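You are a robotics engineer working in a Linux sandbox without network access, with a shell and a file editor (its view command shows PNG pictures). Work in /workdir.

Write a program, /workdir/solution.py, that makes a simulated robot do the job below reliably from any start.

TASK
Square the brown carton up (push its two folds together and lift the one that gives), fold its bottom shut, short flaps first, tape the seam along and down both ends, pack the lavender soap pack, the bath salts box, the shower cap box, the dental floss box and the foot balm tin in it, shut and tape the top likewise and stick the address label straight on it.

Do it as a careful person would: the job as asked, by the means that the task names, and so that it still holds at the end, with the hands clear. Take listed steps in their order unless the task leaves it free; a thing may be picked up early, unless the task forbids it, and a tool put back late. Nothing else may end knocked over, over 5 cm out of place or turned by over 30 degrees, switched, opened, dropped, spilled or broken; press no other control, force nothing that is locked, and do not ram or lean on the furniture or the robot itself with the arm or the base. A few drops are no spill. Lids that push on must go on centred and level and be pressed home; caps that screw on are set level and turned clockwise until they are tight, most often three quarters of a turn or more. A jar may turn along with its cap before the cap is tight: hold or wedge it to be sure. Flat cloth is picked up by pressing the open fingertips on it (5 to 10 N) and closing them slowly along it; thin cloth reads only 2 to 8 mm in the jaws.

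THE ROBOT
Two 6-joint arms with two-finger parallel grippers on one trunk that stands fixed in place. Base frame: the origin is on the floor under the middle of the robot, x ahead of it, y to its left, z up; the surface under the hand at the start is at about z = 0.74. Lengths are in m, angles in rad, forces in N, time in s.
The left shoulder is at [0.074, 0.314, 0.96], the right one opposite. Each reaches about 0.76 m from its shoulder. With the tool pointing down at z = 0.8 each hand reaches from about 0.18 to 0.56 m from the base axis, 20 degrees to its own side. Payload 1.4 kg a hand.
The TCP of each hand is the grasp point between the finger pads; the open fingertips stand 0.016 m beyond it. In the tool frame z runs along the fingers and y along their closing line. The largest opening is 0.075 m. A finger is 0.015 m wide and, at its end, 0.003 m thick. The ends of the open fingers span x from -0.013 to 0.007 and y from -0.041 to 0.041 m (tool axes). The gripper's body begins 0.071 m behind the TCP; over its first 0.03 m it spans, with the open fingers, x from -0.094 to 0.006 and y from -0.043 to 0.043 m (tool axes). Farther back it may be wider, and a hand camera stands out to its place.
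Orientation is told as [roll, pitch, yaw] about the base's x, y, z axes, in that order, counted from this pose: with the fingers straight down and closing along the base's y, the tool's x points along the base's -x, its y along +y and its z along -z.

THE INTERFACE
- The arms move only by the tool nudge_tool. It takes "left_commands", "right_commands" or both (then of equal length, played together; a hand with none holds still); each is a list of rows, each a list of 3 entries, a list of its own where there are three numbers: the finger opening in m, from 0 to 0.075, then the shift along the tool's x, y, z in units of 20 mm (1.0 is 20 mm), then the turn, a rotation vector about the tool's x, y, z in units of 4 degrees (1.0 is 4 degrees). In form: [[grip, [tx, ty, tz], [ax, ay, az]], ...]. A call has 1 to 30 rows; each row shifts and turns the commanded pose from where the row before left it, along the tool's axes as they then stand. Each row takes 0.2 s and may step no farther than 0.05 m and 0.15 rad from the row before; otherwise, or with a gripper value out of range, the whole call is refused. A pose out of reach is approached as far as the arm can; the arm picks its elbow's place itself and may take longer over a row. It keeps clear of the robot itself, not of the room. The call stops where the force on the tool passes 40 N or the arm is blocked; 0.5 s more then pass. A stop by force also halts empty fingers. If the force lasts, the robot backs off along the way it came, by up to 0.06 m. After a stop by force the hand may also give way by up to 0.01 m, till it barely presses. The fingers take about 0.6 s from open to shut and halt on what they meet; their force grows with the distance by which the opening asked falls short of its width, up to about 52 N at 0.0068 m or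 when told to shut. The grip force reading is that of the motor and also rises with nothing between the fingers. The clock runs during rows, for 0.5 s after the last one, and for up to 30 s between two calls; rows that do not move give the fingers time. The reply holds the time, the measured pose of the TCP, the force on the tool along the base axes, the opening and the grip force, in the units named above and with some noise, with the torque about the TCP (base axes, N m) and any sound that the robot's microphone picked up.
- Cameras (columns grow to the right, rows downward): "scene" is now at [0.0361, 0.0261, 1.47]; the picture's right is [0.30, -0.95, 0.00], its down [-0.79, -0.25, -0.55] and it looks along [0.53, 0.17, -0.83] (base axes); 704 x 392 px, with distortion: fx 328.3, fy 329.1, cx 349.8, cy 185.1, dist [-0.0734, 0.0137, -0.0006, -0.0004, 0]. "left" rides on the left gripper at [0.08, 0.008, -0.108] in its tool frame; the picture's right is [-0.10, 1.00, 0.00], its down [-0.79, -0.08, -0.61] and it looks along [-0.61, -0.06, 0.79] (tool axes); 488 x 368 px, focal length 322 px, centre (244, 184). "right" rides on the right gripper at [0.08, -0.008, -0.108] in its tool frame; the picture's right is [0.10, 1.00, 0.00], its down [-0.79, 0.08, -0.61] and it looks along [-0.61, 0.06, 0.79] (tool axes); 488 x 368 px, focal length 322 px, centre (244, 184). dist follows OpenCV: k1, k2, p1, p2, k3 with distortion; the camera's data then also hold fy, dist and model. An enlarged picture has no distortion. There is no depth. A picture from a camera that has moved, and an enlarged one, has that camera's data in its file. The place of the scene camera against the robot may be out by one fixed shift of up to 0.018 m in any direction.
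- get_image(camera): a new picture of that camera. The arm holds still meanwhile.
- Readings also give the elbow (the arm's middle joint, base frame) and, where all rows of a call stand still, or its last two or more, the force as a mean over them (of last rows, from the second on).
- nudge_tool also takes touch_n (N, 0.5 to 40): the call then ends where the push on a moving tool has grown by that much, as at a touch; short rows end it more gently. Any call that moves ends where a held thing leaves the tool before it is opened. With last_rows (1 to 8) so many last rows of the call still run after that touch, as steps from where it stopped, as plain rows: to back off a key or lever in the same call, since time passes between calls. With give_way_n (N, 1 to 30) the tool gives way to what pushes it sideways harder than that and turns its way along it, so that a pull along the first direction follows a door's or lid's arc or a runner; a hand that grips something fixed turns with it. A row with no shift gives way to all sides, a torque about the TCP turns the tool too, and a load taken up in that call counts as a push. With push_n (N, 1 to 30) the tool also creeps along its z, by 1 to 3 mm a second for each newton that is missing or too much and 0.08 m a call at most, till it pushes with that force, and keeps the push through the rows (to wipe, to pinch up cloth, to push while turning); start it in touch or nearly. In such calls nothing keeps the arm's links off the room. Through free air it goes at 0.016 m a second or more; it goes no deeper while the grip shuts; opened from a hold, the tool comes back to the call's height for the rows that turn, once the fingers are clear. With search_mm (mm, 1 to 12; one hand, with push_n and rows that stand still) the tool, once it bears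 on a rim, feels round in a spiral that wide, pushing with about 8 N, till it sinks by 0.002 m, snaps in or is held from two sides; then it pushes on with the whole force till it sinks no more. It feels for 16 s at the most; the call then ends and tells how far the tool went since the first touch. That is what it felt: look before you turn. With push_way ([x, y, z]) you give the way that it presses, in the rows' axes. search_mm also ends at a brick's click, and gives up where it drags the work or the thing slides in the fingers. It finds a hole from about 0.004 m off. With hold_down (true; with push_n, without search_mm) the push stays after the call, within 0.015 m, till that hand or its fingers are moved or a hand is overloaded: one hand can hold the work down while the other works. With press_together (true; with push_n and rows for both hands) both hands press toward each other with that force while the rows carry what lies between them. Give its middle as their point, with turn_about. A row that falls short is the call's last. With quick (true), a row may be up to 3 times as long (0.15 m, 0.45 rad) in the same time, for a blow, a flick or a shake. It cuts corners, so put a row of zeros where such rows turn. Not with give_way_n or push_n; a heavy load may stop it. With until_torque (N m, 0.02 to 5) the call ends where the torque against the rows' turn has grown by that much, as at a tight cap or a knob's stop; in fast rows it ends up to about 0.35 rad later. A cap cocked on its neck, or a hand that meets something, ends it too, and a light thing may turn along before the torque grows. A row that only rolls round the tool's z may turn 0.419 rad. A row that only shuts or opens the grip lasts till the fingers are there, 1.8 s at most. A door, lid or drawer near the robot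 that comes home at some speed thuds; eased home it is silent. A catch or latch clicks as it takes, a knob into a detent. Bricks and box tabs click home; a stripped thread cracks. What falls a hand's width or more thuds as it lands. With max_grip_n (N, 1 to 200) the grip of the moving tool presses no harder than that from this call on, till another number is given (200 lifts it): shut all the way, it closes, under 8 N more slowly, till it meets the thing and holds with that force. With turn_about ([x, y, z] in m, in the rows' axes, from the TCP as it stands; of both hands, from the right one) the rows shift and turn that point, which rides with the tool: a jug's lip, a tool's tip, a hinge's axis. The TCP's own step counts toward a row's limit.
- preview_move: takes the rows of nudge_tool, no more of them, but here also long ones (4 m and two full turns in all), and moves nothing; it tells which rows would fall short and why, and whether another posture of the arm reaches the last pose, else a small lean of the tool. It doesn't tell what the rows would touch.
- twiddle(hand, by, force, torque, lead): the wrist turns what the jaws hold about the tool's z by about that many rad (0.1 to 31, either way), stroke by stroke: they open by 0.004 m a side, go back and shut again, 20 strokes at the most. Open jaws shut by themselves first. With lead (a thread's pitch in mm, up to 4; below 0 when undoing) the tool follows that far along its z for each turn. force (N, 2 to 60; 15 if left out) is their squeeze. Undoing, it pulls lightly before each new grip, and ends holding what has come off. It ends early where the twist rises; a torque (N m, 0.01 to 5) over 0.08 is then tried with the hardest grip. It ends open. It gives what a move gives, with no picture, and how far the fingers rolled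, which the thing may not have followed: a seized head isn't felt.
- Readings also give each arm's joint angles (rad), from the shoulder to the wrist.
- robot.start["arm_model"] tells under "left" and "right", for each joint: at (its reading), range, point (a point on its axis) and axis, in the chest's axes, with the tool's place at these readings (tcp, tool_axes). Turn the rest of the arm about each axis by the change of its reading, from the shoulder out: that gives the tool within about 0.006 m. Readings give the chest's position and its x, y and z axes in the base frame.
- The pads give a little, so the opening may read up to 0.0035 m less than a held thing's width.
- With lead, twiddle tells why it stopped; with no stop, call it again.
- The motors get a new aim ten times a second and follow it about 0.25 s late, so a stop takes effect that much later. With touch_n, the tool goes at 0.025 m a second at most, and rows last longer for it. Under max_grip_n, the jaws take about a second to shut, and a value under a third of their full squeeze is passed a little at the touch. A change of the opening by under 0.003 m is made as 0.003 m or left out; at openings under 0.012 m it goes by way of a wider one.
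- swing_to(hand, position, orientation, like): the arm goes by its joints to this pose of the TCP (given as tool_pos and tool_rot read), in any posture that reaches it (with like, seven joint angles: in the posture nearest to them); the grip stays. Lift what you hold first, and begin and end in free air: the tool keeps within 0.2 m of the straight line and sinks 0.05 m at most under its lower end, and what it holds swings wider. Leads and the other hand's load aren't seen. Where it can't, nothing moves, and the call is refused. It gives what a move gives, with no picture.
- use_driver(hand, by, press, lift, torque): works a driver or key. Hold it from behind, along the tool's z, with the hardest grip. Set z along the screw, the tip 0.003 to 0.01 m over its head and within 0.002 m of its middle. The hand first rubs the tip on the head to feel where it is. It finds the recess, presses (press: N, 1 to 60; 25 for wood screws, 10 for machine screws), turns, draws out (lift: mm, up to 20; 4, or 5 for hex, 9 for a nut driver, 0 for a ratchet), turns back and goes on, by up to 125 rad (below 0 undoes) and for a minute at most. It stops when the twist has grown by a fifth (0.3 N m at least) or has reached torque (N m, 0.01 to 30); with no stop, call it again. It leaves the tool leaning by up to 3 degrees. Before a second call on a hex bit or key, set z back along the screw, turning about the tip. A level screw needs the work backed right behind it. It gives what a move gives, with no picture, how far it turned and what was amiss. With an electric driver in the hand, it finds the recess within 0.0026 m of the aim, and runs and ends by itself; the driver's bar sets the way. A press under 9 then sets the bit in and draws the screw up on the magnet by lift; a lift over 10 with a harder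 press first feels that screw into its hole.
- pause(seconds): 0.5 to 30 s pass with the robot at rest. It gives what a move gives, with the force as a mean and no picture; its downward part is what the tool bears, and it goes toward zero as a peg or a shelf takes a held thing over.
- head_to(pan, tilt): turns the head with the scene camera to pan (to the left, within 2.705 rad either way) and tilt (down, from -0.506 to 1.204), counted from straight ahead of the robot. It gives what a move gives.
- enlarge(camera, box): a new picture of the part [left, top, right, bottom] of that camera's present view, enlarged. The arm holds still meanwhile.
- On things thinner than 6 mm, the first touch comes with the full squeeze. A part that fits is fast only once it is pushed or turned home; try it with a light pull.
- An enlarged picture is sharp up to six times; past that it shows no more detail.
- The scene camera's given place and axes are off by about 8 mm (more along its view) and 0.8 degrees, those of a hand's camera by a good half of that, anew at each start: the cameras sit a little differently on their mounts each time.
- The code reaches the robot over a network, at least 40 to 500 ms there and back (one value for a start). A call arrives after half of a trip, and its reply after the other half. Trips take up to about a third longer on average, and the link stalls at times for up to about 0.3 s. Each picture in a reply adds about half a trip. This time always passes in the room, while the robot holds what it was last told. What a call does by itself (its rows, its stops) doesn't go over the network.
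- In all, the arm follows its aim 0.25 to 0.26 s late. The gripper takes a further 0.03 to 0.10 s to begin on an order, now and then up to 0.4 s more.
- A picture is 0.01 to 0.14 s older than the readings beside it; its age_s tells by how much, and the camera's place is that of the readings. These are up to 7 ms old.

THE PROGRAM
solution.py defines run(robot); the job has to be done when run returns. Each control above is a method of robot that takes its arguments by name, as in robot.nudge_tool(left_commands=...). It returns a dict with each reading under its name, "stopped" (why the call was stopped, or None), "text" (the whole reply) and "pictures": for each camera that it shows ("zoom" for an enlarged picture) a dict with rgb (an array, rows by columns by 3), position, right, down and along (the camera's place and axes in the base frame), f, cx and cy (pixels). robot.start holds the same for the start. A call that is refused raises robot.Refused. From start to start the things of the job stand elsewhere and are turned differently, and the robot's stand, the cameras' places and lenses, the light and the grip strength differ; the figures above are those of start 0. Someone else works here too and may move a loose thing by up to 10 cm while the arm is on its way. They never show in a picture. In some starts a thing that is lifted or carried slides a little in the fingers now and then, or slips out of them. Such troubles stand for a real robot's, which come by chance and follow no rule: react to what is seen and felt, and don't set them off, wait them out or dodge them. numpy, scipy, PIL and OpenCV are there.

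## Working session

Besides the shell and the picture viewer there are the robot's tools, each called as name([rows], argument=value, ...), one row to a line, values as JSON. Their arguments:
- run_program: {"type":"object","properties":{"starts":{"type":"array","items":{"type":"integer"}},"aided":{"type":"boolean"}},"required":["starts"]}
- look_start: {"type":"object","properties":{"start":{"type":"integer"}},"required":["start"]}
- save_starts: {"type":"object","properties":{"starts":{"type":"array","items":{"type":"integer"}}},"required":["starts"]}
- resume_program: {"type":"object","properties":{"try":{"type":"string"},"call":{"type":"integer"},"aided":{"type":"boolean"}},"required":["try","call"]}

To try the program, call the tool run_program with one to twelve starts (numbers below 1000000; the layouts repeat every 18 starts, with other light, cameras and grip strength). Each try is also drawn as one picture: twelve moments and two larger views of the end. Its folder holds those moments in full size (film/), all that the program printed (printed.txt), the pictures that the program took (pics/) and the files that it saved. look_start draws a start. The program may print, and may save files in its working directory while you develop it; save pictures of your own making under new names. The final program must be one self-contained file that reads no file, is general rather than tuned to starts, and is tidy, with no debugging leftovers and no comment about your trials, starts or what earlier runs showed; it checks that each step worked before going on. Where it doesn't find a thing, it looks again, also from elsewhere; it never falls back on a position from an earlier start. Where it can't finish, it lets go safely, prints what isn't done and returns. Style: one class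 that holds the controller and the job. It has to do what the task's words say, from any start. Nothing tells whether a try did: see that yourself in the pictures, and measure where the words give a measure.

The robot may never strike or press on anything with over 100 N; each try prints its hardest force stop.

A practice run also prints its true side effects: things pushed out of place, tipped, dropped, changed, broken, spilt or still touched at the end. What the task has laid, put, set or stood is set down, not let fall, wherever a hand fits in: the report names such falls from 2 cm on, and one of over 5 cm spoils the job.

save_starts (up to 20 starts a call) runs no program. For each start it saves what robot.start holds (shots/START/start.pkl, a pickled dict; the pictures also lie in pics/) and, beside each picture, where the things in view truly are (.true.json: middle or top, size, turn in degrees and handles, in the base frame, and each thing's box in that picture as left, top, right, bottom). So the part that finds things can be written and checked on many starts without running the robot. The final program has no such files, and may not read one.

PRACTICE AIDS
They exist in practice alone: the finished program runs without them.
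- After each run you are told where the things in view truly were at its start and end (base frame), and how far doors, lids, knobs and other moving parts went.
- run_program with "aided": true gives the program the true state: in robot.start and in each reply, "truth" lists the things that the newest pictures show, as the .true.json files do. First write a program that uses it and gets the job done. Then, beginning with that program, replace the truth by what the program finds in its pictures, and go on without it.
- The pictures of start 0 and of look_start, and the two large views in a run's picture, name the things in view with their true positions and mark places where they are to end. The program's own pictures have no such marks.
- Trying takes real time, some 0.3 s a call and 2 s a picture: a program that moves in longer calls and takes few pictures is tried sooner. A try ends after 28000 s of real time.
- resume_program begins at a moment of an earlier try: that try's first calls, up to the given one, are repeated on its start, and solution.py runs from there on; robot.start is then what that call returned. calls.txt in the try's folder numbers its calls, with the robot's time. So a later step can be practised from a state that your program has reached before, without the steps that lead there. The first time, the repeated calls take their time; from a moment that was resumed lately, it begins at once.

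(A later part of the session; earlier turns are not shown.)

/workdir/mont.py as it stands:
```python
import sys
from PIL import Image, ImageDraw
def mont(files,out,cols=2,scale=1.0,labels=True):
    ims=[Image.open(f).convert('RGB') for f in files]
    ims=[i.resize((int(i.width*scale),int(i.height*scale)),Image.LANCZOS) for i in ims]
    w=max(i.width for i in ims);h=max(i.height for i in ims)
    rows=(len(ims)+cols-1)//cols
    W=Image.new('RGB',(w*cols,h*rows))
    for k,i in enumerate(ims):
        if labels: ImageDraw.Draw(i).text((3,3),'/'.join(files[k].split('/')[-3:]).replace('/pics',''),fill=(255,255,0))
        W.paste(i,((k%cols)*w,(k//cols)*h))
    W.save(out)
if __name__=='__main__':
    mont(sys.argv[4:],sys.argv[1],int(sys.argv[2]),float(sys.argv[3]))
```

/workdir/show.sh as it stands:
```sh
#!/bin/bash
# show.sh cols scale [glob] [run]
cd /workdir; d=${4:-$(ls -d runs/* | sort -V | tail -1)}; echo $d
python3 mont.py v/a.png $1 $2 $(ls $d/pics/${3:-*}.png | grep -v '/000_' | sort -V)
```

```bash
cd /workdir && cat src/a_head.py
```

```text
import cv2
import numpy as np
from scipy.optimize import least_squares
from scipy.spatial.transform import Rotation

X, Y, Z = np.eye(3)
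DEG = np.pi / 180
TABLE = 0.74
SIDE = {'left': 1, 'right': -1}
HANDS = tuple(SIDE)
DOWN = np.diag([-1.0, 1.0, -1.0])

# Arm: link lengths, joint ranges, joint stiffness and the lead that overcomes each joint's friction.
UPPER_ARM, FOREARM, FOREARM_BEND = 0.264, np.hypot(0.245, 0.06), np.arctan2(0.06, 0.245)
WRIST_DROP, WRIST_TO_TCP = 0.074, np.array([0.044, 0.0, 0.1663])
Q_MIN = np.array([-2.583, -1.536, 0.035, -1.536, 0.035, -2.059])
Q_MAX = np.array([3.019, 2.059, 3.054, 1.536, 3.107, 2.059])
STIFFNESS = np.array([80.0, 80.0, 80.0, 10.0, 10.0, 10.0])
FRICTION_LEAD = np.array([0.005, 0.012, 0.009, 0.010, 0.007, 0.006])
TIP, OPEN = 0.016, 0.075

# Balls (x, y, z, radius) that fill the palm and one finger, in tool axes.
PALM = np.array([(-.044, 0, -.135, .033), (-.044, 0, -.105, .033), (-.075, 0, -.092, .02),
                 (.08, 0, -.114, .02), (.05, 0, -.116, .008), (.02, 0, -.116, .008)]
                + [(x, y, -.072, .015) for x in (-.009, -.032, -.056, -.079) for y in (-.029, .029)])
FINGER = np.array([(x, .011, -.054, .013) for x in (-.009, -.032, -.056, -.079)]
                  + [(-.007, .008, -.033, .01), (-.026, .008, -.033, .01), (-.045, .007, -.033, .009),
                     (-.005, .003, -.014, .007), (-.018, .003, -.014, .007), (-.031, .003, -.016, .007),
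                     (-.003, .002, 0, .005), (-.015, .002, 0, .005), (-.003, .001, .012, .004)])
FINGERTIPS = np.r_[35:41, 48:54]


class Trouble(Exception):
    """A step of the job did not work."""


def vec(*values):
    return np.array(values, float)


def unit(v):
    return np.asarray(v, float) / np.linalg.norm(v, axis=-1, keepdims=True)


def turn(axis, angle):
    return Rotation.from_rotvec(unit(axis) * angle).as_matrix()


def rotvec(R):
    return Rotation.from_matrix(R).as_rotvec()


def from_rotvec(w):
    return Rotation.from_rotvec(w).as_matrix()


def wrap(angle, period=2 * np.pi):
    return (angle + period / 2) % period - period / 2


def pose(p=(0, 0, 0), R=np.eye(3)):
    T = np.eye(4)
    T[:3, :3], T[:3, 3] = R, p
    return T


def flat_pose(x, y, yaw, z=TABLE):
    return pose((x, y, z), turn(Z, yaw))


def yaw_of(T):
    return np.arctan2(T[1, 0], T[0, 0])


def inv(T):
    return pose(-T[:3, :3].T @ T[:3, 3], T[:3, :3].T)


def apply(T, points):
    return np.asarray(points, float) @ T[:3, :3].T + T[:3, 3]


def shifted(T, by):
    return pose(T[:3, 3] + by, T[:3, :3])


def lean(azimuth, tilt, spin=0):
    """Tool axes with the fingers leaning from straight down toward an azimuth (all in degrees)."""
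    return turn(Z, azimuth * DEG) @ turn(Y, -tilt * DEG) @ DOWN @ turn(Z, -spin * DEG)


def tip_at(point, R):
    return pose(np.asarray(point, float) - R[:, 2] * TIP, R)


def line(start, end, step=0.02, turn_step=0.1):
    """Poses along the straight way from start to end, without start."""
    shift, w = end[:3, 3] - start[:3, 3], rotvec(start[:3, :3].T @ end[:3, :3])
    count = max(1, int(np.ceil(max(np.linalg.norm(shift) / step, np.linalg.norm(w) / turn_step))))
    return [pose(start[:3, 3] + shift * k / count, start[:3, :3] @ from_rotvec(w * k / count))
            for k in range(1, count + 1)]


def chain(hand, q):
    """Points on the joint axes, the axes, the TCP and the tool axes for joint angles (..., 6)."""
    side, q = SIDE[hand], np.asarray(q, float)
    q0, q1, q2, q3, q4, q5 = (q[..., i, None] for i in range(6))
    out = np.cos(q0) * X - side * np.sin(q0) * Y
    across = np.cross(Z, out)

    def raised(angle):
        return np.sin(angle) * out + np.cos(angle) * Z

    base = vec(0.06, 0.3 * side, 0.96) + 0 * out
    shoulder = base + 0.02 * out
    elbow = shoulder + UPPER_ARM * raised(q1)
    knuckle = elbow + FOREARM * raised(q1 + q2 - FOREARM_BEND)
    up, ahead = raised(q1 + q2 + q3 - np.pi), raised(q1 + q2 + q3 - np.pi / 2)
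    wrist = knuckle - WRIST_DROP * up
    yaw, roll = side * (q4 - np.pi / 2), side * q5
    back = np.cos(yaw) * up - np.sin(yaw) * across
    beside = np.cos(yaw) * across + np.sin(yaw) * up
    R = np.stack([-np.cos(roll) * ahead - np.sin(roll) * beside,
                  np.cos(roll) * beside - np.sin(roll) * ahead, -back], -1)
    points = np.stack([base, shoulder, elbow, knuckle, wrist, wrist], -2)
    axes = np.stack([-side * Z + 0 * out, across, across, across, side * ahead, side * back], -2)
    return points, axes, wrist + R @ WRIST_TO_TCP, R


def forward(hand, q):
    return pose(*chain(hand, q)[2:])


def inverse(hand, T):
    """Joint angles for tool poses (..., 4, 4) and their least margin to a limit (below 0: out of reach)."""
    side, R = SIDE[hand], T[..., :3, :3]
    d = T[..., :3, 3] - R @ WRIST_TO_TCP - vec(0.06, 0.3 * side, 0.96)
    azimuth = np.arctan2(d[..., 1], d[..., 0])
    out = np.cos(azimuth)[..., None] * X + np.sin(azimuth)[..., None] * Y
    across = np.cross(Z, out)
    back = -R[..., 2]
    pitch = np.arctan2((back * out).sum(-1), back[..., 2])
    yaw = -np.arcsin(np.clip((back * across).sum(-1), -1, 1))
    roll = np.arctan2(-(R[..., 0] * across).sum(-1), (R[..., 1] * across).sum(-1))
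    r = np.hypot(d[..., 0], d[..., 1]) - 0.02 + WRIST_DROP * np.sin(pitch)
    z = d[..., 2] + WRIST_DROP * np.cos(pitch)
    cosine = (r * r + z * z - UPPER_ARM ** 2 - FOREARM ** 2) / (2 * UPPER_ARM * FOREARM)
    bend = np.arccos(np.clip(cosine, -1, 1))
    q1 = np.arctan2(r, z) - np.arctan2(FOREARM * np.sin(bend), UPPER_ARM + FOREARM * np.cos(bend))
    q2 = bend + FOREARM_BEND
    q = np.stack([-side * azimuth, q1, q2, wrap(pitch - q1 - q2 + np.pi), np.pi / 2 + side * yaw, side * roll], -1)
    margin = np.minimum(np.minimum(q - Q_MIN, Q_MAX - q).min(-1), bend - 0.25)
    return q, margin - np.maximum(np.abs(cosine) - 1, 0)


def bend_for(hand, q, push):
    """How far the joints give under a push: a force, then its place on the tool, then a moment."""
    if push is None:
        return 0
    points, axes, tcp, R = chain(hand, q)
    at = tcp + R @ (Z * TIP if len(push) == 3 else push[3:6])
    torques = np.cross(axes, at[..., None, :] - points) @ push[:3]
    return (torques + (axes @ push[6:] if len(push) == 9 else 0)) / STIFFNESS


def arm_balls(hand, q, opening, extra=None):
    """Centres (..., n, 3) and radii of the balls that fill an arm and what it holds."""
    points, axes, tcp, R = chain(hand, q)
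    shoulder, elbow, knuckle, wrist = (points[..., i, :] for i in range(1, 5))
    along = unit(knuckle - elbow)
    above = np.cos(FOREARM_BEND) * np.cross(along, axes[..., 2, :]) + np.sin(FOREARM_BEND) * along
    root, ahead = elbow + 0.06 * above, axes[..., 4, :] * SIDE[hand]
    balls = [(shoulder + (elbow - shoulder) * t, .045) for t in (.3, .55, .8, 1)]
    balls += [(root + (knuckle - root) * t, r)
              for t, r in ((.1, .048), (.3, .043), (.5, .04), (.7, .037), (.85, .037), (1, .042))]
    balls += [(wrist + .062 * ahead, .042), (wrist + .05 * ahead + .04 * unit(knuckle - wrist), .04),
              (wrist, .036), (wrist + .03 * ahead, .036)]
    finger = FINGER + vec(0, opening / 2, 0, 0)
    local = np.vstack([PALM, finger, finger * vec(1, -1, 1, 1)] + ([] if extra is None else [extra]))
    centres = tcp[..., None, :] + local[:, :3] @ np.swapaxes(R, -1, -2)
    return (np.concatenate([np.stack([c for c, _ in balls], -2), centres], -2),
            np.r_[[r for _, r in balls], local[:, 3]])


def block(low, high, T=np.eye(4)):
    """An obstacle: the pose of its middle and its half sizes."""
    low, high = vec(*low), vec(*high)
    return T @ pose((low + high) / 2), (high - low) / 2


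def block_distance(obstacle, points):
    T, half = obstacle
    beyond = np.abs((points - T[:3, 3]) @ T[:3, :3]) - half
    return np.linalg.norm(np.maximum(beyond, 0), axis=-1) + np.minimum(beyond.max(-1), 0)


CORNERS = np.array([(x, y, z) for x in (-1, 1) for y in (-1, 1) for z in (-1, 1)], float)

# Carton: inner length and width, card thickness, and for long and short flaps the hinge's distance from the middle.
LENGTH, WIDTH, CARD, FLAP = 0.22, 0.15, 0.0035, 0.076
HINGE, SLOT, FLAT = (0.0503, 0.0461), 0.003, 2 * DEG
WALLS = ('front', 'right', 'back', 'left')


def wall_frames(opening):
    """Middle of each wall's inner face: x along the wall, y toward the carton's top, z inward."""
    rise = WIDTH * vec(np.cos(opening), 0, np.sin(opening))
    return [pose(), pose(LENGTH / 2 * X + rise / 2, turn(Y, -opening)), pose(rise, turn(Y, -np.pi)),
            pose(-LENGTH / 2 * X + rise / 2, turn(Y, -np.pi - opening))]


def carton_panels(opening, bottom=(0, 0, 0, 0), top=(0, 0, 0, 0)):
    """The four walls and eight flaps as blocks in the front wall's frame. Flap angles count inward."""
    walls, flaps = [], []
    for i, T in enumerate(wall_frames(opening)):
        half, hinge = (WIDTH if i % 2 else LENGTH) / 2, HINGE[i % 2]
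        walls.append(block((-half - 0.001, -hinge, -CARD), (half + 0.001, hinge, 0), T))
        for end, angle in ((-1, bottom[i]), (1, top[i])):
            root = T @ pose((0, end * hinge, -CARD / 2), turn(X, end * angle) @ turn(Z, (1 - end) * np.pi / 2))
            flaps.append(block((-half + SLOT, 0, -CARD / 2), (half - SLOT, FLAP, CARD / 2), root))
    return walls + flaps


def placed(T, blocks):
    return [(T @ B, half) for B, half in blocks]


def camera_pose(picture):
    axes = Rotation.from_matrix(np.column_stack([picture[k] for k in ('right', 'down', 'along')])).as_matrix()
    return pose(picture['position'], axes)


def project(picture, points):
    """Pixels (0 is the middle of the first one) of points in the base frame."""
    p = apply(inv(picture['pose']), points)
    x, y = (p[..., i] / np.maximum(p[..., 2], 0.01) for i in (0, 1))
    return np.stack([picture['cx'] + picture['f'] * x, picture['cy'] + picture['f'] * y], -1) - 0.5


def rays(picture, pixels):
    d = (np.asarray(pixels, float) + 0.5 - (picture['cx'], picture['cy'])) / picture['f']
    return unit(np.concatenate([d, np.ones_like(d[..., :1])], -1) @ picture['pose'][:3, :3].T)


def on_level(picture, pixels, z):
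    d, eye = rays(picture, pixels), picture['pose'][:3, 3]
    return eye + d * (z - eye[2]) / d[..., 2:]


def sample(image, pixels):
    pixels = np.asarray(pixels, np.float32)
    return cv2.remap(image, pixels[..., 0], pixels[..., 1], cv2.INTER_LINEAR, borderMode=cv2.BORDER_CONSTANT)


def silhouette(picture, blocks, scale=1):
    mask = np.zeros(np.array(picture['rgb'].shape[:2]) * scale, np.uint8)
    for T, half in blocks:
        corners = (project(picture, apply(T, CORNERS * half)) + 0.5) * scale - 0.5
        cv2.fillConvexPoly(mask, cv2.convexHull(np.clip(corners * 8, -1e6, 1e6).astype(np.int32)), 255, shift=3)
    return mask


def outline(picture, blocks, spacing=0.008):
    """Points on the outline of some blocks: the block's number, the point in it, and the outward way in the picture."""
    numbers, points, normals, pixels = [], [], [], []
    for number, (T, half) in enumerate(blocks):
        eye = apply(inv(T), picture['pose'][:3, 3])
        for axis in np.flatnonzero(half > 0.005):
            b, c = (axis + 1) % 3, (axis + 2) % 3
            for sb, sc in ((1, 1), (1, -1), (-1, 1), (-1, -1)):
                if (sb * eye[b] > half[b]) == (sc * eye[c] > half[c]):
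                    continue
                local = np.zeros((int(2 * half[axis] / spacing) + 1, 3))
                local[:, axis] = np.linspace(0.003 - half[axis], half[axis] - 0.003, len(local))
                local[:, b], local[:, c] = sb * half[b], sc * half[c]
                at = project(picture, apply(T, local))
                way = unit(at[-1] - at[0] + 1e-9)
                normal = vec(way[1], -way[0])
                normal *= np.sign(normal @ (at.mean(0) - project(picture, T[:3, 3])))
                numbers += [number] * len(local)
                points += list(local)
                normals += [normal] * len(local)
                pixels += list(at)
    numbers, points, normals, pixels = map(np.array, (numbers, points, normals, pixels))
    beyond = pixels[:, None] + normals[:, None] * vec(1.0, 2.5, 4.5)[:, None]
    keep = sample(silhouette(picture, blocks, 2), beyond * 2 + 0.5).max(1) < 128
    return numbers[keep], points[keep], normals[keep], pixels[keep]


def card_map(rgb):
    """How much each pixel looks like brown card, from 0 to 1."""
    r, g, b = np.moveaxis(cv2.GaussianBlur(rgb, (0, 0), 0.6), -1, 0)
    total = r + g + b + 6
    warmth = (r - b) / total
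    hue = (g - b) / np.maximum(r - b, 1)
    return (np.clip((warmth - 0.05) / 0.07, 0, 1) * np.clip((0.36 - warmth) / 0.05, 0, 1)
            * np.clip((0.33 - np.abs(hue - 0.55)) / 0.1, 0, 1)).astype(np.float32)


def find_edges(picture, pixels, normals, reach):
    """Looks along the normals for the place where card ends. Gives the offsets and which of them count."""
    along = np.arange(-reach - 4, reach + 4.01, 0.5)
    sideways = normals[:, ::-1] * (1, -1)
    grid = pixels[:, None] + normals[:, None] * along[:, None]
    card = sum(sample(picture['card'], grid + k * sideways[:, None]) for k in (-1.5, 0, 1.5)) / 3
    clear = sample(picture['clear'], grid)
    total, hidden = np.cumsum(card, 1), np.cumsum(clear < 0.99, 1)
    score = (2 * total[:, 8:-8] - total[:, :-16] - total[:, 16:]) / 8
    score *= hidden[:, 16:] == hidden[:, :-16]
    best = (score - 0.3 * np.abs(along[8:-8]) / (reach + 2)).argmax(1)
    rows = np.arange(len(best))
    offset = along[8:-8][best] + 0.25
    near = pixels[:, None] + normals[:, None] * (offset[:, None] + np.arange(-3, 3.01, 0.5))[..., None]
    warm = sum(sample(picture['warm'], near + k * sideways[:, None]) for k in (-1.5, 0, 1.5))
    drop = np.maximum(warm[:, :-1] - warm[:, 1:], 0) ** 2
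    offset += drop @ np.arange(-2.75, 3, 0.5) / (drop.sum(1) + 1e-6)
    return offset, score[rows, best] > 0.5
```

```bash
cd /workdir && cat src/b_motion.py src/c_vision.py
```

```text
class Packer:
    """Controls the two arms and does the packing job."""

    def __init__(self, robot):
        self.robot = robot
        self.state = dict(robot.start)
        self.random = np.random.default_rng(0)
        self.room = {'plate': block((-.2, -.41, .855), (.15, .41, .895)),
                     'mast': block((-.1, -.05, .89), (.05, .05, 1.55)),
                     'table': block((-1, -2, 0), (2, 2, TABLE))}
        self.opening = {hand: self.state[hand + '_grip_width'] for hand in HANDS}
        self.held = {hand: None for hand in HANDS}
        self.errors = {'scene': np.zeros(6), 'left': np.zeros(12), 'right': np.zeros(12)}
        self.mounts = {hand: inv(self.read_pose(hand)) @ camera_pose(self.state['pictures'][hand]) for hand in HANDS}
        self.aim, self.command, self.lead = {}, {}, {hand: np.zeros(6) for hand in HANDS}
        for hand in HANDS:
            self.restart(hand)

    # ---------------------------------------------------------------- arm control

    def read_pose(self, hand):
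        axes = Rotation.from_euler('xyz', self.state[hand + '_tool_rot']).as_matrix() @ DOWN
        return pose(self.state[hand + '_tool_pos'], axes)

    def joint_error(self, hand):
        """How far the links truly stand from what the motors read: fixed offsets and the first joint's play."""
        return self.errors[hand][:6] - vec(0.6 * self.lead[hand][0], 0, 0, 0, 0, 0)

    def joints(self, hand):
        return inverse(hand, self.read_pose(hand))[0] + self.joint_error(hand)

    def tool(self, hand):
        return forward(hand, self.joints(hand))

    def tip(self, hand):
        return apply(self.tool(hand), Z * TIP)

    def aimed(self, hand):
        return forward(hand, self.aim[hand])

    def force(self, hand, point=Z * TIP):
        """The force on a point of the tool, from how far each joint is bent away from its command."""
        q = inverse(hand, self.read_pose(hand))[0]
        points, axes, tcp, R = chain(hand, q)
        bent = (q - inverse(hand, self.command[hand])[0] + self.lead[hand]) / FRICTION_LEAD
        levers = np.cross(axes, tcp + R @ point - points) / (STIFFNESS * FRICTION_LEAD)[:, None]
        return np.linalg.lstsq(levers, bent, rcond=None)[0]

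    def restart(self, hand):
        """Takes the measured pose as the commanded one, as the robot does after a stop."""
        self.command[hand] = self.read_pose(hand)
        self.aim[hand], self.lead[hand] = self.joints(hand), np.zeros(6)

    def rows_for(self, hand, steps):
        """Rows for steps of (joint angles, opening, force to push with), with friction and load fed forward."""
        rows = []
        for q, opening, push in steps:
            change = q - self.aim[hand]
            self.lead[hand] = np.clip(self.lead[hand] + 6 * change, -FRICTION_LEAD, FRICTION_LEAD)
            motors = q - self.joint_error(hand) + self.lead[hand] + bend_for(hand, q, push)
            goal = forward(hand, np.clip(motors, Q_MIN + 0.01, Q_MAX - 0.01))
            parts = []
            for T in line(self.command[hand], goal, 0.049, 0.148):
                step = inv(self.command[hand]) @ T
                parts.append([float(opening), (step[:3, 3] / 0.02).tolist(),
                              (rotvec(step[:3, :3]) / (4 * DEG)).tolist()])
                self.command[hand] = T
            rows.append(parts)
            self.aim[hand], self.opening[hand] = q, opening
        return rows

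    def play(self, steps, **options):
        """Plays joint steps for one hand or both together. Tells whether it went through without a stop."""
        count = max(map(len, steps.values()))
        parts = {hand: self.rows_for(hand, s + s[-1:] * (count - len(s))) for hand, s in steps.items()}
        self.dcheck()
        rows = {hand: [] for hand in steps}
        for k in range(count):
            longest = max(len(parts[hand][k]) for hand in steps)
            for hand in steps:
                part = parts[hand][k]
                rows[hand] += part + [[part[-1][0], [0, 0, 0], [0, 0, 0]]] * (longest - len(part))
        for first in range(0, max(map(len, rows.values())), 30):
            commands = {hand + '_commands': r[first:first + 30] for hand, r in rows.items()}
            self.state.update(self.robot.nudge_tool(**commands, **options))
            if self.state['stopped']:
                for hand in HANDS:
                    self.restart(hand)
                return False
        return True

    def steps(self, hand, poses, opening=None, push=None):
        q, margin = inverse(hand, np.array(poses))
        if margin.min() < 0:
            raise Trouble(f'the {hand} hand cannot reach that far')
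        return [(one, self.opening[hand] if opening is None else opening, push) for one in q]

    def move(self, hand, goal, step=0.02, opening=None, push=None, **options):
        """Moves one hand in a straight line."""
        return self.play({hand: self.steps(hand, line(self.aimed(hand), goal, step), opening, push)}, **options)

    # ---------------------------------------------------------------- way finding

    def clearance(self, hand, q, ignore=(), opening=None, other=True):
        """Least distance of the arm at joint angles (..., 6) from the room and from the other arm."""
        centres, radii = arm_balls(hand, q, self.opening[hand] if opening is None else opening, self.held[hand])
        least = np.full(centres.shape[:-2], 1.0)
        if 'tips' in ignore:
            centres, radii = np.delete(centres, FINGERTIPS, -2), np.delete(radii, FINGERTIPS)
        for name, obstacle in self.room.items():
            if name not in ignore:
                first = 4 if name in ('plate', 'mast') else 0
                gaps = block_distance(obstacle, centres[..., first:, :]) - radii[first:]
                least = np.minimum(least, gaps.min(-1))
        own = np.linalg.norm(centres[..., 14:, None, :] - centres[..., None, :8, :], axis=-1)
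        least = np.minimum(least, (own - radii[14:, None] - radii[:8]).min((-1, -2)) + 0.01)
        if other is not False:
            mate = 'left' if hand == 'right' else 'right'
            theirs, sizes = arm_balls(mate, self.aim[mate] if other is True else other,
                                      self.opening[mate], self.held[mate])
            squares = ((centres ** 2).sum(-1)[..., None] + (theirs ** 2).sum(-1)[..., None, :]
                       - 2 * centres @ np.swapaxes(theirs, -1, -2))
            gaps = np.sqrt(np.maximum(squares, 0)) - radii[:, None] - sizes
            least = np.minimum(least, gaps.min((-1, -2)) - 0.01)
        return least

    def rate(self, hand, ways, ignore=('tips',), opening=None, push=None, other=True):
        """How much room each of some ways (n, poses, 4, 4) leaves: to obstacles, and to joint limits (a tenth)."""
        q, margin = inverse(hand, np.asarray(ways))
        room = np.minimum(margin.min(1), 0.5) / 10
        good = room > 0
        room[good] = np.minimum(room[good], self.clearance(hand, q[good], ignore, opening, other).min(1))
        if push is not None:
            good = room > 0
            q = q[good] + bend_for(hand, q[good], push)
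            own = [name for name in self.room if name not in ('plate', 'mast')]
            room[good] = np.minimum(room[good], np.minimum(self.clearance(hand, q, own, opening, other),
                                                           np.minimum(q - Q_MIN, Q_MAX - q).min(-1) / 10).min(1))
        return room

    def plan(self, hand, goal, ignore=(), gap=0.025):
        """A way through joint space that keeps clear of everything (two trees grown toward each other)."""
        start = self.aim[hand]
        ends = np.array([start, goal])
        end_gaps = np.minimum(self.clearance(hand, ends, ignore), gap) - 0.002
        weights = vec(1, 1, 0.8, 0.5, 0.4, 0.3)

        def free(a, b):
            count = int(np.abs((b - a) * weights).max() / 0.02) + 2
            q = np.linspace(a, b, count)
            away = np.abs((q[:, None] - ends) * weights).max(-1)
            needed = np.minimum((end_gaps + 0.08 * away).min(-1), gap)
            return all((self.clearance(hand, q[i::3], ignore) >= needed[i::3]).all() for i in range(min(3, count)))

        if free(start, goal):
            return [start, goal]
        trees = [([start], [None]), ([goal], [None])]
        low = np.maximum(ends.min(0) - 0.9, Q_MIN + vec(.1, .1, .5, .1, .1, .1))
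        high = np.minimum(ends.max(0) + 0.9, Q_MAX - 0.1)

        def nearest(tree, q):
            return int(np.linalg.norm((np.array(tree[0]) - q) * weights, axis=1).argmin())

        def branch(tree, i):
            return [] if i is None else branch(tree, tree[1][i]) + [tree[0][i]]

        for attempt in range(3000):
            tree, mate = trees[attempt % 2], trees[1 - attempt % 2]
            wish = self.random.uniform(low, high)
            i = nearest(tree, wish)
            reach = wish - tree[0][i]
            new = tree[0][i] + reach * min(1, self.random.uniform(0.05, 0.4) / np.linalg.norm(reach * weights))
            if not free(tree[0][i], new):
                continue
            tree[0].append(new)
            tree[1].append(i)
            j = nearest(mate, new)
            if free(new, mate[0][j]):
                way = branch(tree, len(tree[0]) - 1) + branch(mate, j)[::-1]
                way = way[::-1] if attempt % 2 else way
                for _ in range(25):
                    if len(way) > 2:
                        a, b = sorted(self.random.choice(len(way) - 1, 2, replace=False))
                        p, q = (way[k] + (way[k + 1] - way[k]) * self.random.random() for k in (a, b))
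                        if free(p, q):
                            way = way[:a + 1] + [p, q] + way[b + 1:]
                return way
        raise Trouble(f'there is no free way for the {hand} arm')

    def travel(self, hand, goal, opening=None, ignore=(), pace=1.0):
        """Takes the hand to a pose through free air."""
        q, margin = inverse(hand, goal)
        if margin < 0:
            raise Trouble(f'the {hand} hand cannot reach that far')
        opening = self.opening[hand] if opening is None else opening
        self.opening[hand] = max(opening, self.opening[hand])
        way = self.plan(hand, q, ignore)
        fine = np.vstack([np.linspace(a, b, 40) for a, b in zip(way, way[1:])])
        _, _, tcp, R = chain(hand, fine)
        rows = np.r_[0, np.cumsum(np.maximum(np.linalg.norm(np.diff(tcp, axis=0), axis=1) / 0.04,
                                             np.linalg.norm(np.diff(R, axis=0), axis=(1, 2)) / 0.18))] / pace
        marks = rows[-1] - np.r_[np.linspace(rows[-1], 1, int(rows[-1]) + 1)[1:], 0.4, 0.1, 0]
        path = np.column_stack([np.interp(marks, rows, column) for column in fine.T])
        if not self.play({hand: [(one, opening, None) for one in path]}):
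            raise Trouble(f'the {hand} arm met something on its way')

    # ---------------------------------------------------------------- pictures

    def camera_of(self, picture, errors=None):
        """Where a picture's camera truly was, given the errors of the joints and of the mounts."""
        errors, hand = self.errors if errors is None else errors, picture['hand']
        if hand is None:
            T = picture['given']
            return pose(T[:3, 3] + errors['scene'][:3], from_rotvec(errors['scene'][3:]) @ T[:3, :3])
        mount = pose(errors[hand][6:9], from_rotvec(errors[hand][9:]))
        return forward(hand, picture['joints'] + errors[hand][:6]) @ picture['given'] @ mount

    def prepare(self, raw, hand):
        picture = {key: raw[key] for key in ('f', 'cx', 'cy')}
        rgb = raw['rgb'].astype(np.float32)
        picture.update(rgb=rgb, hand=hand, given=camera_pose(raw), card=card_map(rgb), warm=rgb[..., 0] - rgb[..., 2])
        if hand:
            picture['joints'] = self.joints(hand) - self.errors[hand][:6]
            picture['given'] = inv(self.read_pose(hand)) @ picture['given']
        picture['pose'] = self.camera_of(picture)
        clear = np.pad(np.ones(np.array(rgb.shape[:2]) - 2, np.float32), 1)
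        ring = np.column_stack([np.cos(np.arange(12) * np.pi / 6), np.sin(np.arange(12) * np.pi / 6)])
        for arm in HANDS:
            centres, radii = arm_balls(arm, self.joints(arm), self.state[arm + '_grip_width'], self.held[arm])
            seen = apply(inv(picture['pose']), centres)
            sizes = (radii + (0.005 if arm == hand else 0.009)) * np.linalg.norm(seen, axis=1) / seen[:, 2] ** 2
            discs = project(picture, centres)[:, None] + picture['f'] * sizes[:, None, None] * ring
            groups = [range(0, 4), range(4, 10), range(10, 14), range(14, 17), range(17, 20)] * (arm != hand)
            groups += [range(20, 28), range(28, 41), range(41, 54)] + [[i] for i in range(54, len(radii))]
            for group in groups:
                group = [i for i in group if seen[i, 2] > max(radii[i], 0.45 * np.linalg.norm(seen[i]))]
                if group:
                    hull = cv2.convexHull(np.clip(discs[group].reshape(-1, 2), -9999, 9999).astype(np.int32))
                    cv2.fillConvexPoly(clear, hull, 0)
        picture['clear'] = clear
        return picture

    def hand_picture(self, hand):
        self.state.update(self.robot.get_image(camera=hand))
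        return self.prepare(self.state['pictures'][hand], hand)

    def point_head(self, point):
        way = point - vec(0.03, 0, 1.47)
        self.state.update(self.robot.head_to(pan=float(np.arctan2(way[1], way[0])),
                                             tilt=float(min(1.2, np.arctan2(-way[2], np.hypot(*way[:2]))))))
        raw = self.robot.get_image(camera='scene')['pictures']['scene']
        self.overview = self.prepare(raw, None)

    def scene_picture(self, point=None, radius=0.25):
        """An undistorted picture of the scene camera: all of it, or what lies round a point."""
        size = vec(*self.overview['rgb'].shape[1::-1])
        middle, half = size / 2, size / 2
        if point is not None:
            distance = np.linalg.norm(point - self.overview['pose'][:3, 3])
            half = np.minimum(self.overview['f'] * radius / distance * vec(1.3, 1), half)
            middle = np.clip(project(self.overview, point), half, size - half)
        box = [int(v) for v in np.r_[middle - half, middle + half]]
        self.state.update(self.robot.enlarge(camera='scene', box=box))
        return self.prepare(self.state['pictures']['zoom'], None)

    def fit_outline(self, pictures, model, x, spread, reaches=(16, 10, 6, 3, 3), cameras=None):
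        """Fits x so that the outline of the blocks model(x) lies on the edges of card in the pictures.

        spread is the expected error of x. Gives x and, for each picture, the share of the outline that was found.
        """
        guess, spread = np.array(x, float), np.array(spread, float)
        scaled, shares = np.zeros(len(guess)), [0] * len(pictures)

        def views(x):
            return [{**p, 'pose': cameras(p, x)} for p in pictures] if cameras else pictures

        for reach in reaches:
            x = guess + scaled * spread
            blocks, found = model(x), []
            for k, picture in enumerate(views(x)):
                numbers, points, normals, pixels = outline(picture, blocks)
                offsets, good = find_edges(picture, pixels, normals, reach)
                visible = sample(picture['clear'], pixels[:, None] + normals[:, None] * vec(-4, 4)[:, None]).min(1)
                shares[k] = (good & (np.abs(offsets) < 2)).sum() / max((visible > 0.99).sum(), 20)
                found.append([a[good] for a in (numbers, points, normals, pixels + normals * offsets[:, None])])
            width = max(1.0, reach / 4)

            def residuals(scaled):
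                x = guess + scaled * spread
                frames, parts = np.array([T for T, _ in model(x)]), [scaled]
                for picture, (numbers, points, normals, targets) in zip(views(x), found):
                    world = np.einsum('nij,nj->ni', frames[numbers, :3, :3], points) + frames[numbers, :3, 3]
                    miss = ((project(picture, world) - targets) * normals).sum(1) / width
                    parts.append(0.4 * np.sign(miss) * np.sqrt(np.log1p(miss ** 2)))
                return np.concatenate(parts)

            scaled = least_squares(residuals, scaled, max_nfev=8, diff_step=None).x
        return guess + scaled * spread, shares

    # ---------------------------------------------------------------- calibration

    def viewpoints(self, hand, point, count):
        """Well spread joint angles from which the hand's camera sees a point above the fingers."""
        mount, poses = self.mounts[hand], []
        ray = mount[:3, :3] @ unit((0, -0.25, 1))
        for _ in range(600):
            way = lean(self.random.uniform(-130, 130), self.random.uniform(0, 50))[:, 2]
            normal = np.cross(ray, way)
            R = turn(way, self.random.uniform(0, 2 * np.pi)) @ turn(normal, np.arccos(ray @ way))
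            poses.append(pose(point - way * self.random.uniform(0.34, 0.44) - R @ mount[:3, 3], R))
        q, margin = inverse(hand, np.array(poses))
        q = q[margin > 0.15]
        q = q[self.clearance(hand, q) > 0.05]
        chosen = [self.aim[hand]]
        while len(chosen) <= min(count, len(q)):
            chosen.append(q[np.linalg.norm((q[:, None] - chosen) * vec(2, 2, 2, 1, 1, 0.6), axis=2).min(1).argmax()])
        return sorted(chosen[1:], key=lambda one: one[5])

    def calibrate(self):
        """Finds the errors of the joints and of the cameras from pictures of the flat carton."""
        middle = apply(self.carton, (WIDTH / 2, 0, 0))
        panels, pictures = carton_panels(FLAT), [self.scene_picture(middle, 0.24)]
        for hand in HANDS:
            for q in self.viewpoints(hand, middle, 6):
                self.travel(hand, forward(hand, q))
                pictures.append(self.hand_picture(hand))
            self.park(hand)

        def errors(x):
            return {'scene': x[3:9], 'left': x[9:21], 'right': x[21:33]}

        def model(x):
            return placed(flat_pose(*x[:3], TABLE + CARD), panels)

        arm = [0.015] * 3 + [0.025] * 3 + [0.004] * 3 + [0.008] * 3
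        start = np.r_[self.carton[:2, 3], yaw_of(self.carton), np.zeros(30)]
        x, shares = self.fit_outline(pictures, model, start, [0.02, 0.02, 0.04] + [0.01] * 3 + [0.012] * 3 + arm * 2,
                                     (34, 24, 14, 8, 4, 3), lambda p, x: self.camera_of(p, errors(x)))
        self.carton, self.errors = flat_pose(*x[:3], TABLE + CARD), errors(x)
        self.overview['pose'] = self.camera_of(self.overview)
        for hand in HANDS:
            self.aim[hand] = self.aim[hand] + self.errors[hand][:6]
        return shares

    def park(self, hand):
        side = SIDE[hand]
        self.travel(hand, pose((0.25, 0.42 * side, 1.02), lean(25 * side, 5)))
```

```bash
cd /workdir && cat src/x_dev.py dry.py t.py
```

```text
    # dev helpers
    def truth(s,name):
        for t in s.state.get('truth',[]):
            if t['name']==name: return t
    def angles(s):
        out=[]
        for t in s.state.get('truth',[]):
            if 'now' in t and abs(t['now'])>=.5 and 'back wall' not in t['name']: out.append(''.join(w[0] for w in t['name'].split()[2:]).upper()+'=%g'%t['now'])
            if t['name']=='brown carton': out.append(f"C{r1(t['centre'])}y{t['yaw']:g}t{t['tilt']}".replace(' ',''))
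        return ' '.join(sorted(out))
    def dsnap(s,P,w=150):
        pic=s.dscene;d=np.array(P)-pic['position'];z=d@pic['along']
        u=vec(pic['cx']+pic['f']*(d@pic['right'])/z,pic['cy']+pic['f']*(d@pic['down'])/z);h=w*392/704
        u=np.clip(u,[w,h],[704-w,392-h])
        s.state.update(s.robot.enlarge(camera='scene',box=[int(u[0]-w),int(u[1]-h),int(u[0]+w),int(u[1]+h)]))
    def dhead(s,P):
        d=np.array(P)-vec(0.03,0,1.47)
        s.robot.head_to(pan=float(np.arctan2(d[1],d[0])),tilt=float(min(1.2,np.arctan2(-d[2],np.hypot(d[0],d[1])))))
        s.state.update(s.robot.get_image(camera='scene')); s.dscene=s.state['pictures']['scene']
    def dpic(s,h):
        s.state.update(s.robot.get_image(camera=h));return s.state['pictures'][h]
    def droom(s,col,wall=-.8):
        s.room['column']=block((col[0],col[1],.7),(1.2,.7,2));s.room['wall']=block((-1,-2,0),(2,wall,2))
    def dstart(s,cal=True):
        c=s.truth('brown carton');s.carton=flat_pose(*c['centre'][:2],c['yaw']*DEG,TABLE+CARD)
        col={426:((.505,.21),-.6),517:((.56,.065),-.75),379:((.61,.22),-.6)}[round(c['centre'][0]*1e3)];s.droom(*col)
        for h in HANDS: s.park(h)
        s.point_head(vec(.45,col[0][1]-.25,.78))
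        if cal:
            s.room['stuff']=block((0,-1,0),(1,1,.82));t=time.process_time();sh=s.calibrate();del s.room['stuff']
            print('cal',np.round(sh,2),r1(s.carton[:3,3]),round(yaw_of(s.carton)/DEG,1),{k:r1(v) for k,v in s.errors.items()},round(time.process_time()-t))
    def dsave(s,tag):
        d={k:v for k,v in s.__dict__.items() if k not in('robot','state','random','dscene')}
        d['overview']={k:(v if k in('f','cx','cy','pose','given','hand') else np.zeros((392,704,0))) for k,v in d['overview'].items()}
        s.state.update(s.robot.pause(seconds=.5));d['_clock']=s.state['clock']
        pickle.dump(d,open(tag+'.pkl','wb'))
    def dbest(s,h,pts,az=range(-180,180,10),tilt=range(0,80,5),spin=(0,),ignore=('tips',),pref=None):
        c=[(a,t,p) for a in az for t in tilt for p in spin]
        T=np.array([[tip_at(P,lean(*k)) for P in np.atleast_2d(pts)] for k in c]);q,m=inverse(h,T)
        sc=np.minimum(np.minimum(m.min(1),.4)/10,s.clearance(h,q,ignore).min(1))-(0 if pref is None else np.array([pref(*k) for k in c]))
        i=sc.argmax();print('!best',h,c[i],round(sc[i],3));return lean(*c[i])
    def dthings(s,run):
        for n,(c,sz,y) in THINGS[run].items():
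            T=flat_pose(c[0],c[1],y*DEG);s.room[n]=block((-sz[0]/2,-sz[1]/2,0),(sz[0]/2,sz[1]/2,sz[2]),T)
    def dcheck(s):
        (c,r),(d,t)=[arm_balls(h,inverse(h,s.command[h])[0],s.opening[h]) for h in HANDS]
        g=(np.linalg.norm(c[:,None]-d,axis=-1)-r[:,None]-t).min()
        m=min(inverse(h,s.command[h])[1] for h in HANDS)
        p=min((block_distance(s.room[n],a[4:])-b[4:]).min() for n in('plate','mast') for a,b in((c,r),(d,t)))
        f=sys._getframe()
        while f.f_back and f.f_code.co_name!='run':f=f.f_back
        if g<.012 or m<.012 or p<.008: print('!cmdgap',r1([g,m,p]),f.f_lineno)
    def dload(s):
        import base64
        s.__dict__.update(pickle.loads(base64.b64decode(STATE)))
    def rep(s,t,P=None,w=.2,C=None):
        C=s.carton if C is None else C
        if w: s.scene_picture(apply(C,(.07,0,.03) if P is None else P),w)
        print(t,*[f"{h[0]}{r1(apply(inv(C),s.tip(h)))}F{r1(s.force(h)@C[:3,:3],1)}".replace(' ','') for h in HANDS],s.angles(),s.state['stopped'][:60] if s.state.get('stopped') else '')

import pickle,json,time,sys
np.set_printoptions(precision=4,suppress=True,linewidth=170)
_G,_F=(.307,.125,.058),(.15,.125,.078)
THINGS={1:dict(gun=((.556,-.496),_G,14),feeder=((.715,-.28),_F[1::-1]+_F[2:],-90),salts=((.363,.059),(.07,.045,.038),-101)),
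 7:dict(gun=((.433,-.408),_G,-7),feeder=((.648,-.197),_F[1::-1]+_F[2:],-69),soap=((.353,.226),(.075,.05,.028),92))}
def camT(h):
    s=SIDE[h]
    return pose(vec(.08,.008*s,-.108), np.column_stack([unit([-.10*s,.995,0]),unit([-.7886,-.079*s,-.61]),unit([-.607,-.061*s,.7923])]))
def r1(a,k=1e3): return [int(round(float(x)*k)) for x in np.ravel(a)]
def resume(robot):
    s=Packer.__new__(Packer);s.robot=robot;s.state=dict(robot.start);s.random=np.random.default_rng(0);s.dload();return s
"dry run of solution.py on a perfect, contact-free robot"
import sys,pickle,numpy as np,runpy,os,io,contextlib
os.chdir('/tmp');g=runpy.run_path('/workdir/solution.py');globals().update({k:v for k,v in g.items() if not k.startswith('__')})
class Dry:
    def __init__(s):
        s.start=pickle.load(open('/workdir/shots/%s/start.pkl'%(sys.argv[1] if len(sys.argv)>1 else 1),'rb'));s.pics=s.start['pictures']
        s.T={h:pose(s.start[h+'_tool_pos'],Rotation.from_euler('xyz',s.start[h+'_tool_rot']).as_matrix()@DOWN) for h in HANDS}
        if 'STATE' in g:
            import base64;d=pickle.loads(base64.b64decode(STATE));s.T=dict(d['command'])
            for h in HANDS:s.start[h+'_grip_width']=d['opening'][h]
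        s.n=0;s.start.update(s.rep())
    def rep(s):
        r={'stopped':None,'text':''}
        for h in HANDS: r[h+'_tool_pos']=list(s.T[h][:3,3]);r[h+'_tool_rot']=list(Rotation.from_matrix(s.T[h][:3,:3]@DOWN).as_euler('xyz'))
        return r
    def nudge_tool(s,**k):
        s.n+=1;r={}
        for h in HANDS:
            for gq,t,a in k.get(h+'_commands',[]): s.T[h]=s.T[h]@pose(np.array(t)*.02,from_rotvec(np.array(a)*4*DEG));r[h+'_grip_width']=gq
        return {**s.rep(),**r}
    def pause(s,**k): return s.rep()
    head_to=preview_move=pause
    def get_image(s,camera): return {'pictures':s.pics}
    def enlarge(s,camera,box): return {'pictures':{'zoom':s.pics[camera]}}
d=Dry();out=io.StringIO()
try:
    with contextlib.redirect_stdout(out): g['run'](d)
    print('dry ok',d.n,'calls',[l for l in out.getvalue().split('\n') if l.startswith('!')][:12])
except Exception:
    import traceback;print(out.getvalue()[-300:]);print(''.join(traceback.format_exc().split('\n  File')[2:])[-900:])
import glob
exec(''.join(open(f).read() for f in sorted(glob.glob('/workdir/src/[a-x]_*.py'))))
from PIL import Image
def load(f):
    p=json.load(open(f.replace('.png','.json')))
    p={k:(np.array(v) if isinstance(v,list) else v) for k,v in p.items()}
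    p['rgb']=np.array(Image.open(f).convert('RGB'));return p
class Fake:
    def __init__(s,i): s.start=pickle.load(open(f'/workdir/shots/{i}/start.pkl','rb'))
def lastfile(n,run='*'): return sorted(glob.glob(f'/workdir/runs/{run}*/**/{n}',recursive=True))[-1]
```

resume_program(try="029_start7", call=32, aided=true)

```text
start 7: the program ran to its end; ended at 80 s after 9 calls; force stops 0; side effects: none; picture: runs/040_start7/film.png
truly, at the start (base frame, m): brown carton middle [0.426, 0.039, 0.742], turned -92.0 degrees; lavender soap pack middle [0.353, 0.226, 0.754], turned 92.0 degrees; brown carton inside top [0.381, 0.041, 0.818], turned -92.0 degrees; bath salts box middle [0.33, 0.336, 0.759], turned 92.0 degrees; shower cap box middle [0.433, 0.288, 0.751], turned -112.0 degrees; dental floss box middle [0.385, 0.445, 0.75], turned 28.0 degrees; foot balm tin middle [0.248, 0.269, 0.752], turned 164.0 degrees; address label middle [0.635, -0.202, 0.815], turned -69.0 degrees; blue tape gun middle [0.433, -0.408, 0.769], turned -7.0 degrees; brown carton left bottom flap middle [0.342, 0.078, 0.748], turned to 0.0 degrees (shut 90.0, open 0.0); brown carton right bottom flap middle [0.333, -0.142, 0.744], turned to -0.0 degrees (shut 90.0, open 0.0); brown carton left wall middle [0.427, 0.074, 0.748], turned to 2.0 degrees (shut 90.0, open 0.0); brown carton front bottom flap middle [0.337, 0.043, 0.742], turned to 0.0 degrees (shut 90.0, open 0.0); brown carton right wall middle [0.418, -0.146, 0.744], turned to 2.0 degrees (shut 90.0, open 0.0); brown carton back bottom flap middle [0.331, -0.107, 0.751], turned to 0.0 degrees (shut 90.0, open 0.0); brown carton back wall middle [0.419, -0.111, 0.751], turned to 178.0 degrees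 (shut 90.0, open 0.0)
truly, at the end (base frame, m): brown carton middle [0.426, 0.039, 0.742], turned -92.0 degrees; lavender soap pack middle [0.353, 0.226, 0.754], turned 92.0 degrees; brown carton inside top [0.381, 0.041, 0.818], turned -92.0 degrees; bath salts box middle [0.33, 0.336, 0.759], turned 92.0 degrees; shower cap box middle [0.433, 0.288, 0.751], turned -112.0 degrees; dental floss box middle [0.385, 0.445, 0.75], turned 28.0 degrees; foot balm tin middle [0.248, 0.269, 0.752], turned 164.0 degrees; address label middle [0.635, -0.202, 0.815], turned -69.0 degrees; blue tape gun middle [0.433, -0.408, 0.769], turned -7.0 degrees; brown carton right wall middle [0.418, -0.146, 0.744], turned to 2.0 degrees (shut 90.0, open 0.0); wall lamp plug middle [0.498, 0.612, 1.122], turned -90.0 degrees; brown carton right top flap middle [0.503, -0.149, 0.744], turned to -0.0 degrees (shut 90.0, open 0.0); brown carton back wall middle [0.419, -0.111, 0.751], turned to 178.0 degrees (shut 90.0, open 0.0); brown carton back bottom flap middle [0.331, -0.107, 0.751], turned to 0.0 degrees (shut 90.0, open 0.0); brown carton back top flap middle [0.508, -0.114, 0.751], turned to 0.0 degrees (shut 90.0, open 0.0); label feeder middle [0.659, -0.193, 0.777], turned -69.0 degrees
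truly, parts that move: brown carton left bottom flap turns from 90 (shut) to 0 (open) degrees: 0 at the start, 0 to 0 on the way, 0 at the end; brown carton right bottom flap turns from 90 (shut) to 0 (open) degrees: -0 at the start, -0 to -0 on the way, -0 at the end; brown carton left wall turns from 90 (shut) to 0 (open) degrees: 2 at the start, 2 to 2 on the way, 2 at the end; brown carton front bottom flap turns from 90 (shut) to 0 (open) degrees: 0 at the start, 0 to 0 on the way, 0 at the end; brown carton right wall turns from 90 (shut) to 0 (open) degrees: 2 at the start, 2 to 2 on the way, 2 at the end; brown carton back bottom flap turns from 90 (shut) to 0 (open) degrees: 0 at the start, 0 to 0 on the way, 0 at the end; brown carton back wall turns from 90 (shut) to 0 (open) degrees: 178 at the start, 178 to 178 on the way, 178 at the end; brown carton right top flap turns from 90 (shut) to 0 (open) degrees: -0 at the start, -0 to -0 on the way, -0 at the end
! 0.038296782253139
! 0.03257472555212053
! -0.005305356944944916
! 0.049328364089018126
```

```bash
cd /workdir && ls runs/040_start7/pics | head -20; ./show.sh 2 1.5 '*' runs/040_start7
```

```text
046_right.json
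046_right.png
047_zoom.json
047_zoom.png
051_right.json
051_right.png
052_zoom.json
052_zoom.png
055_right.json
055_right.png
runs/040_start7
```

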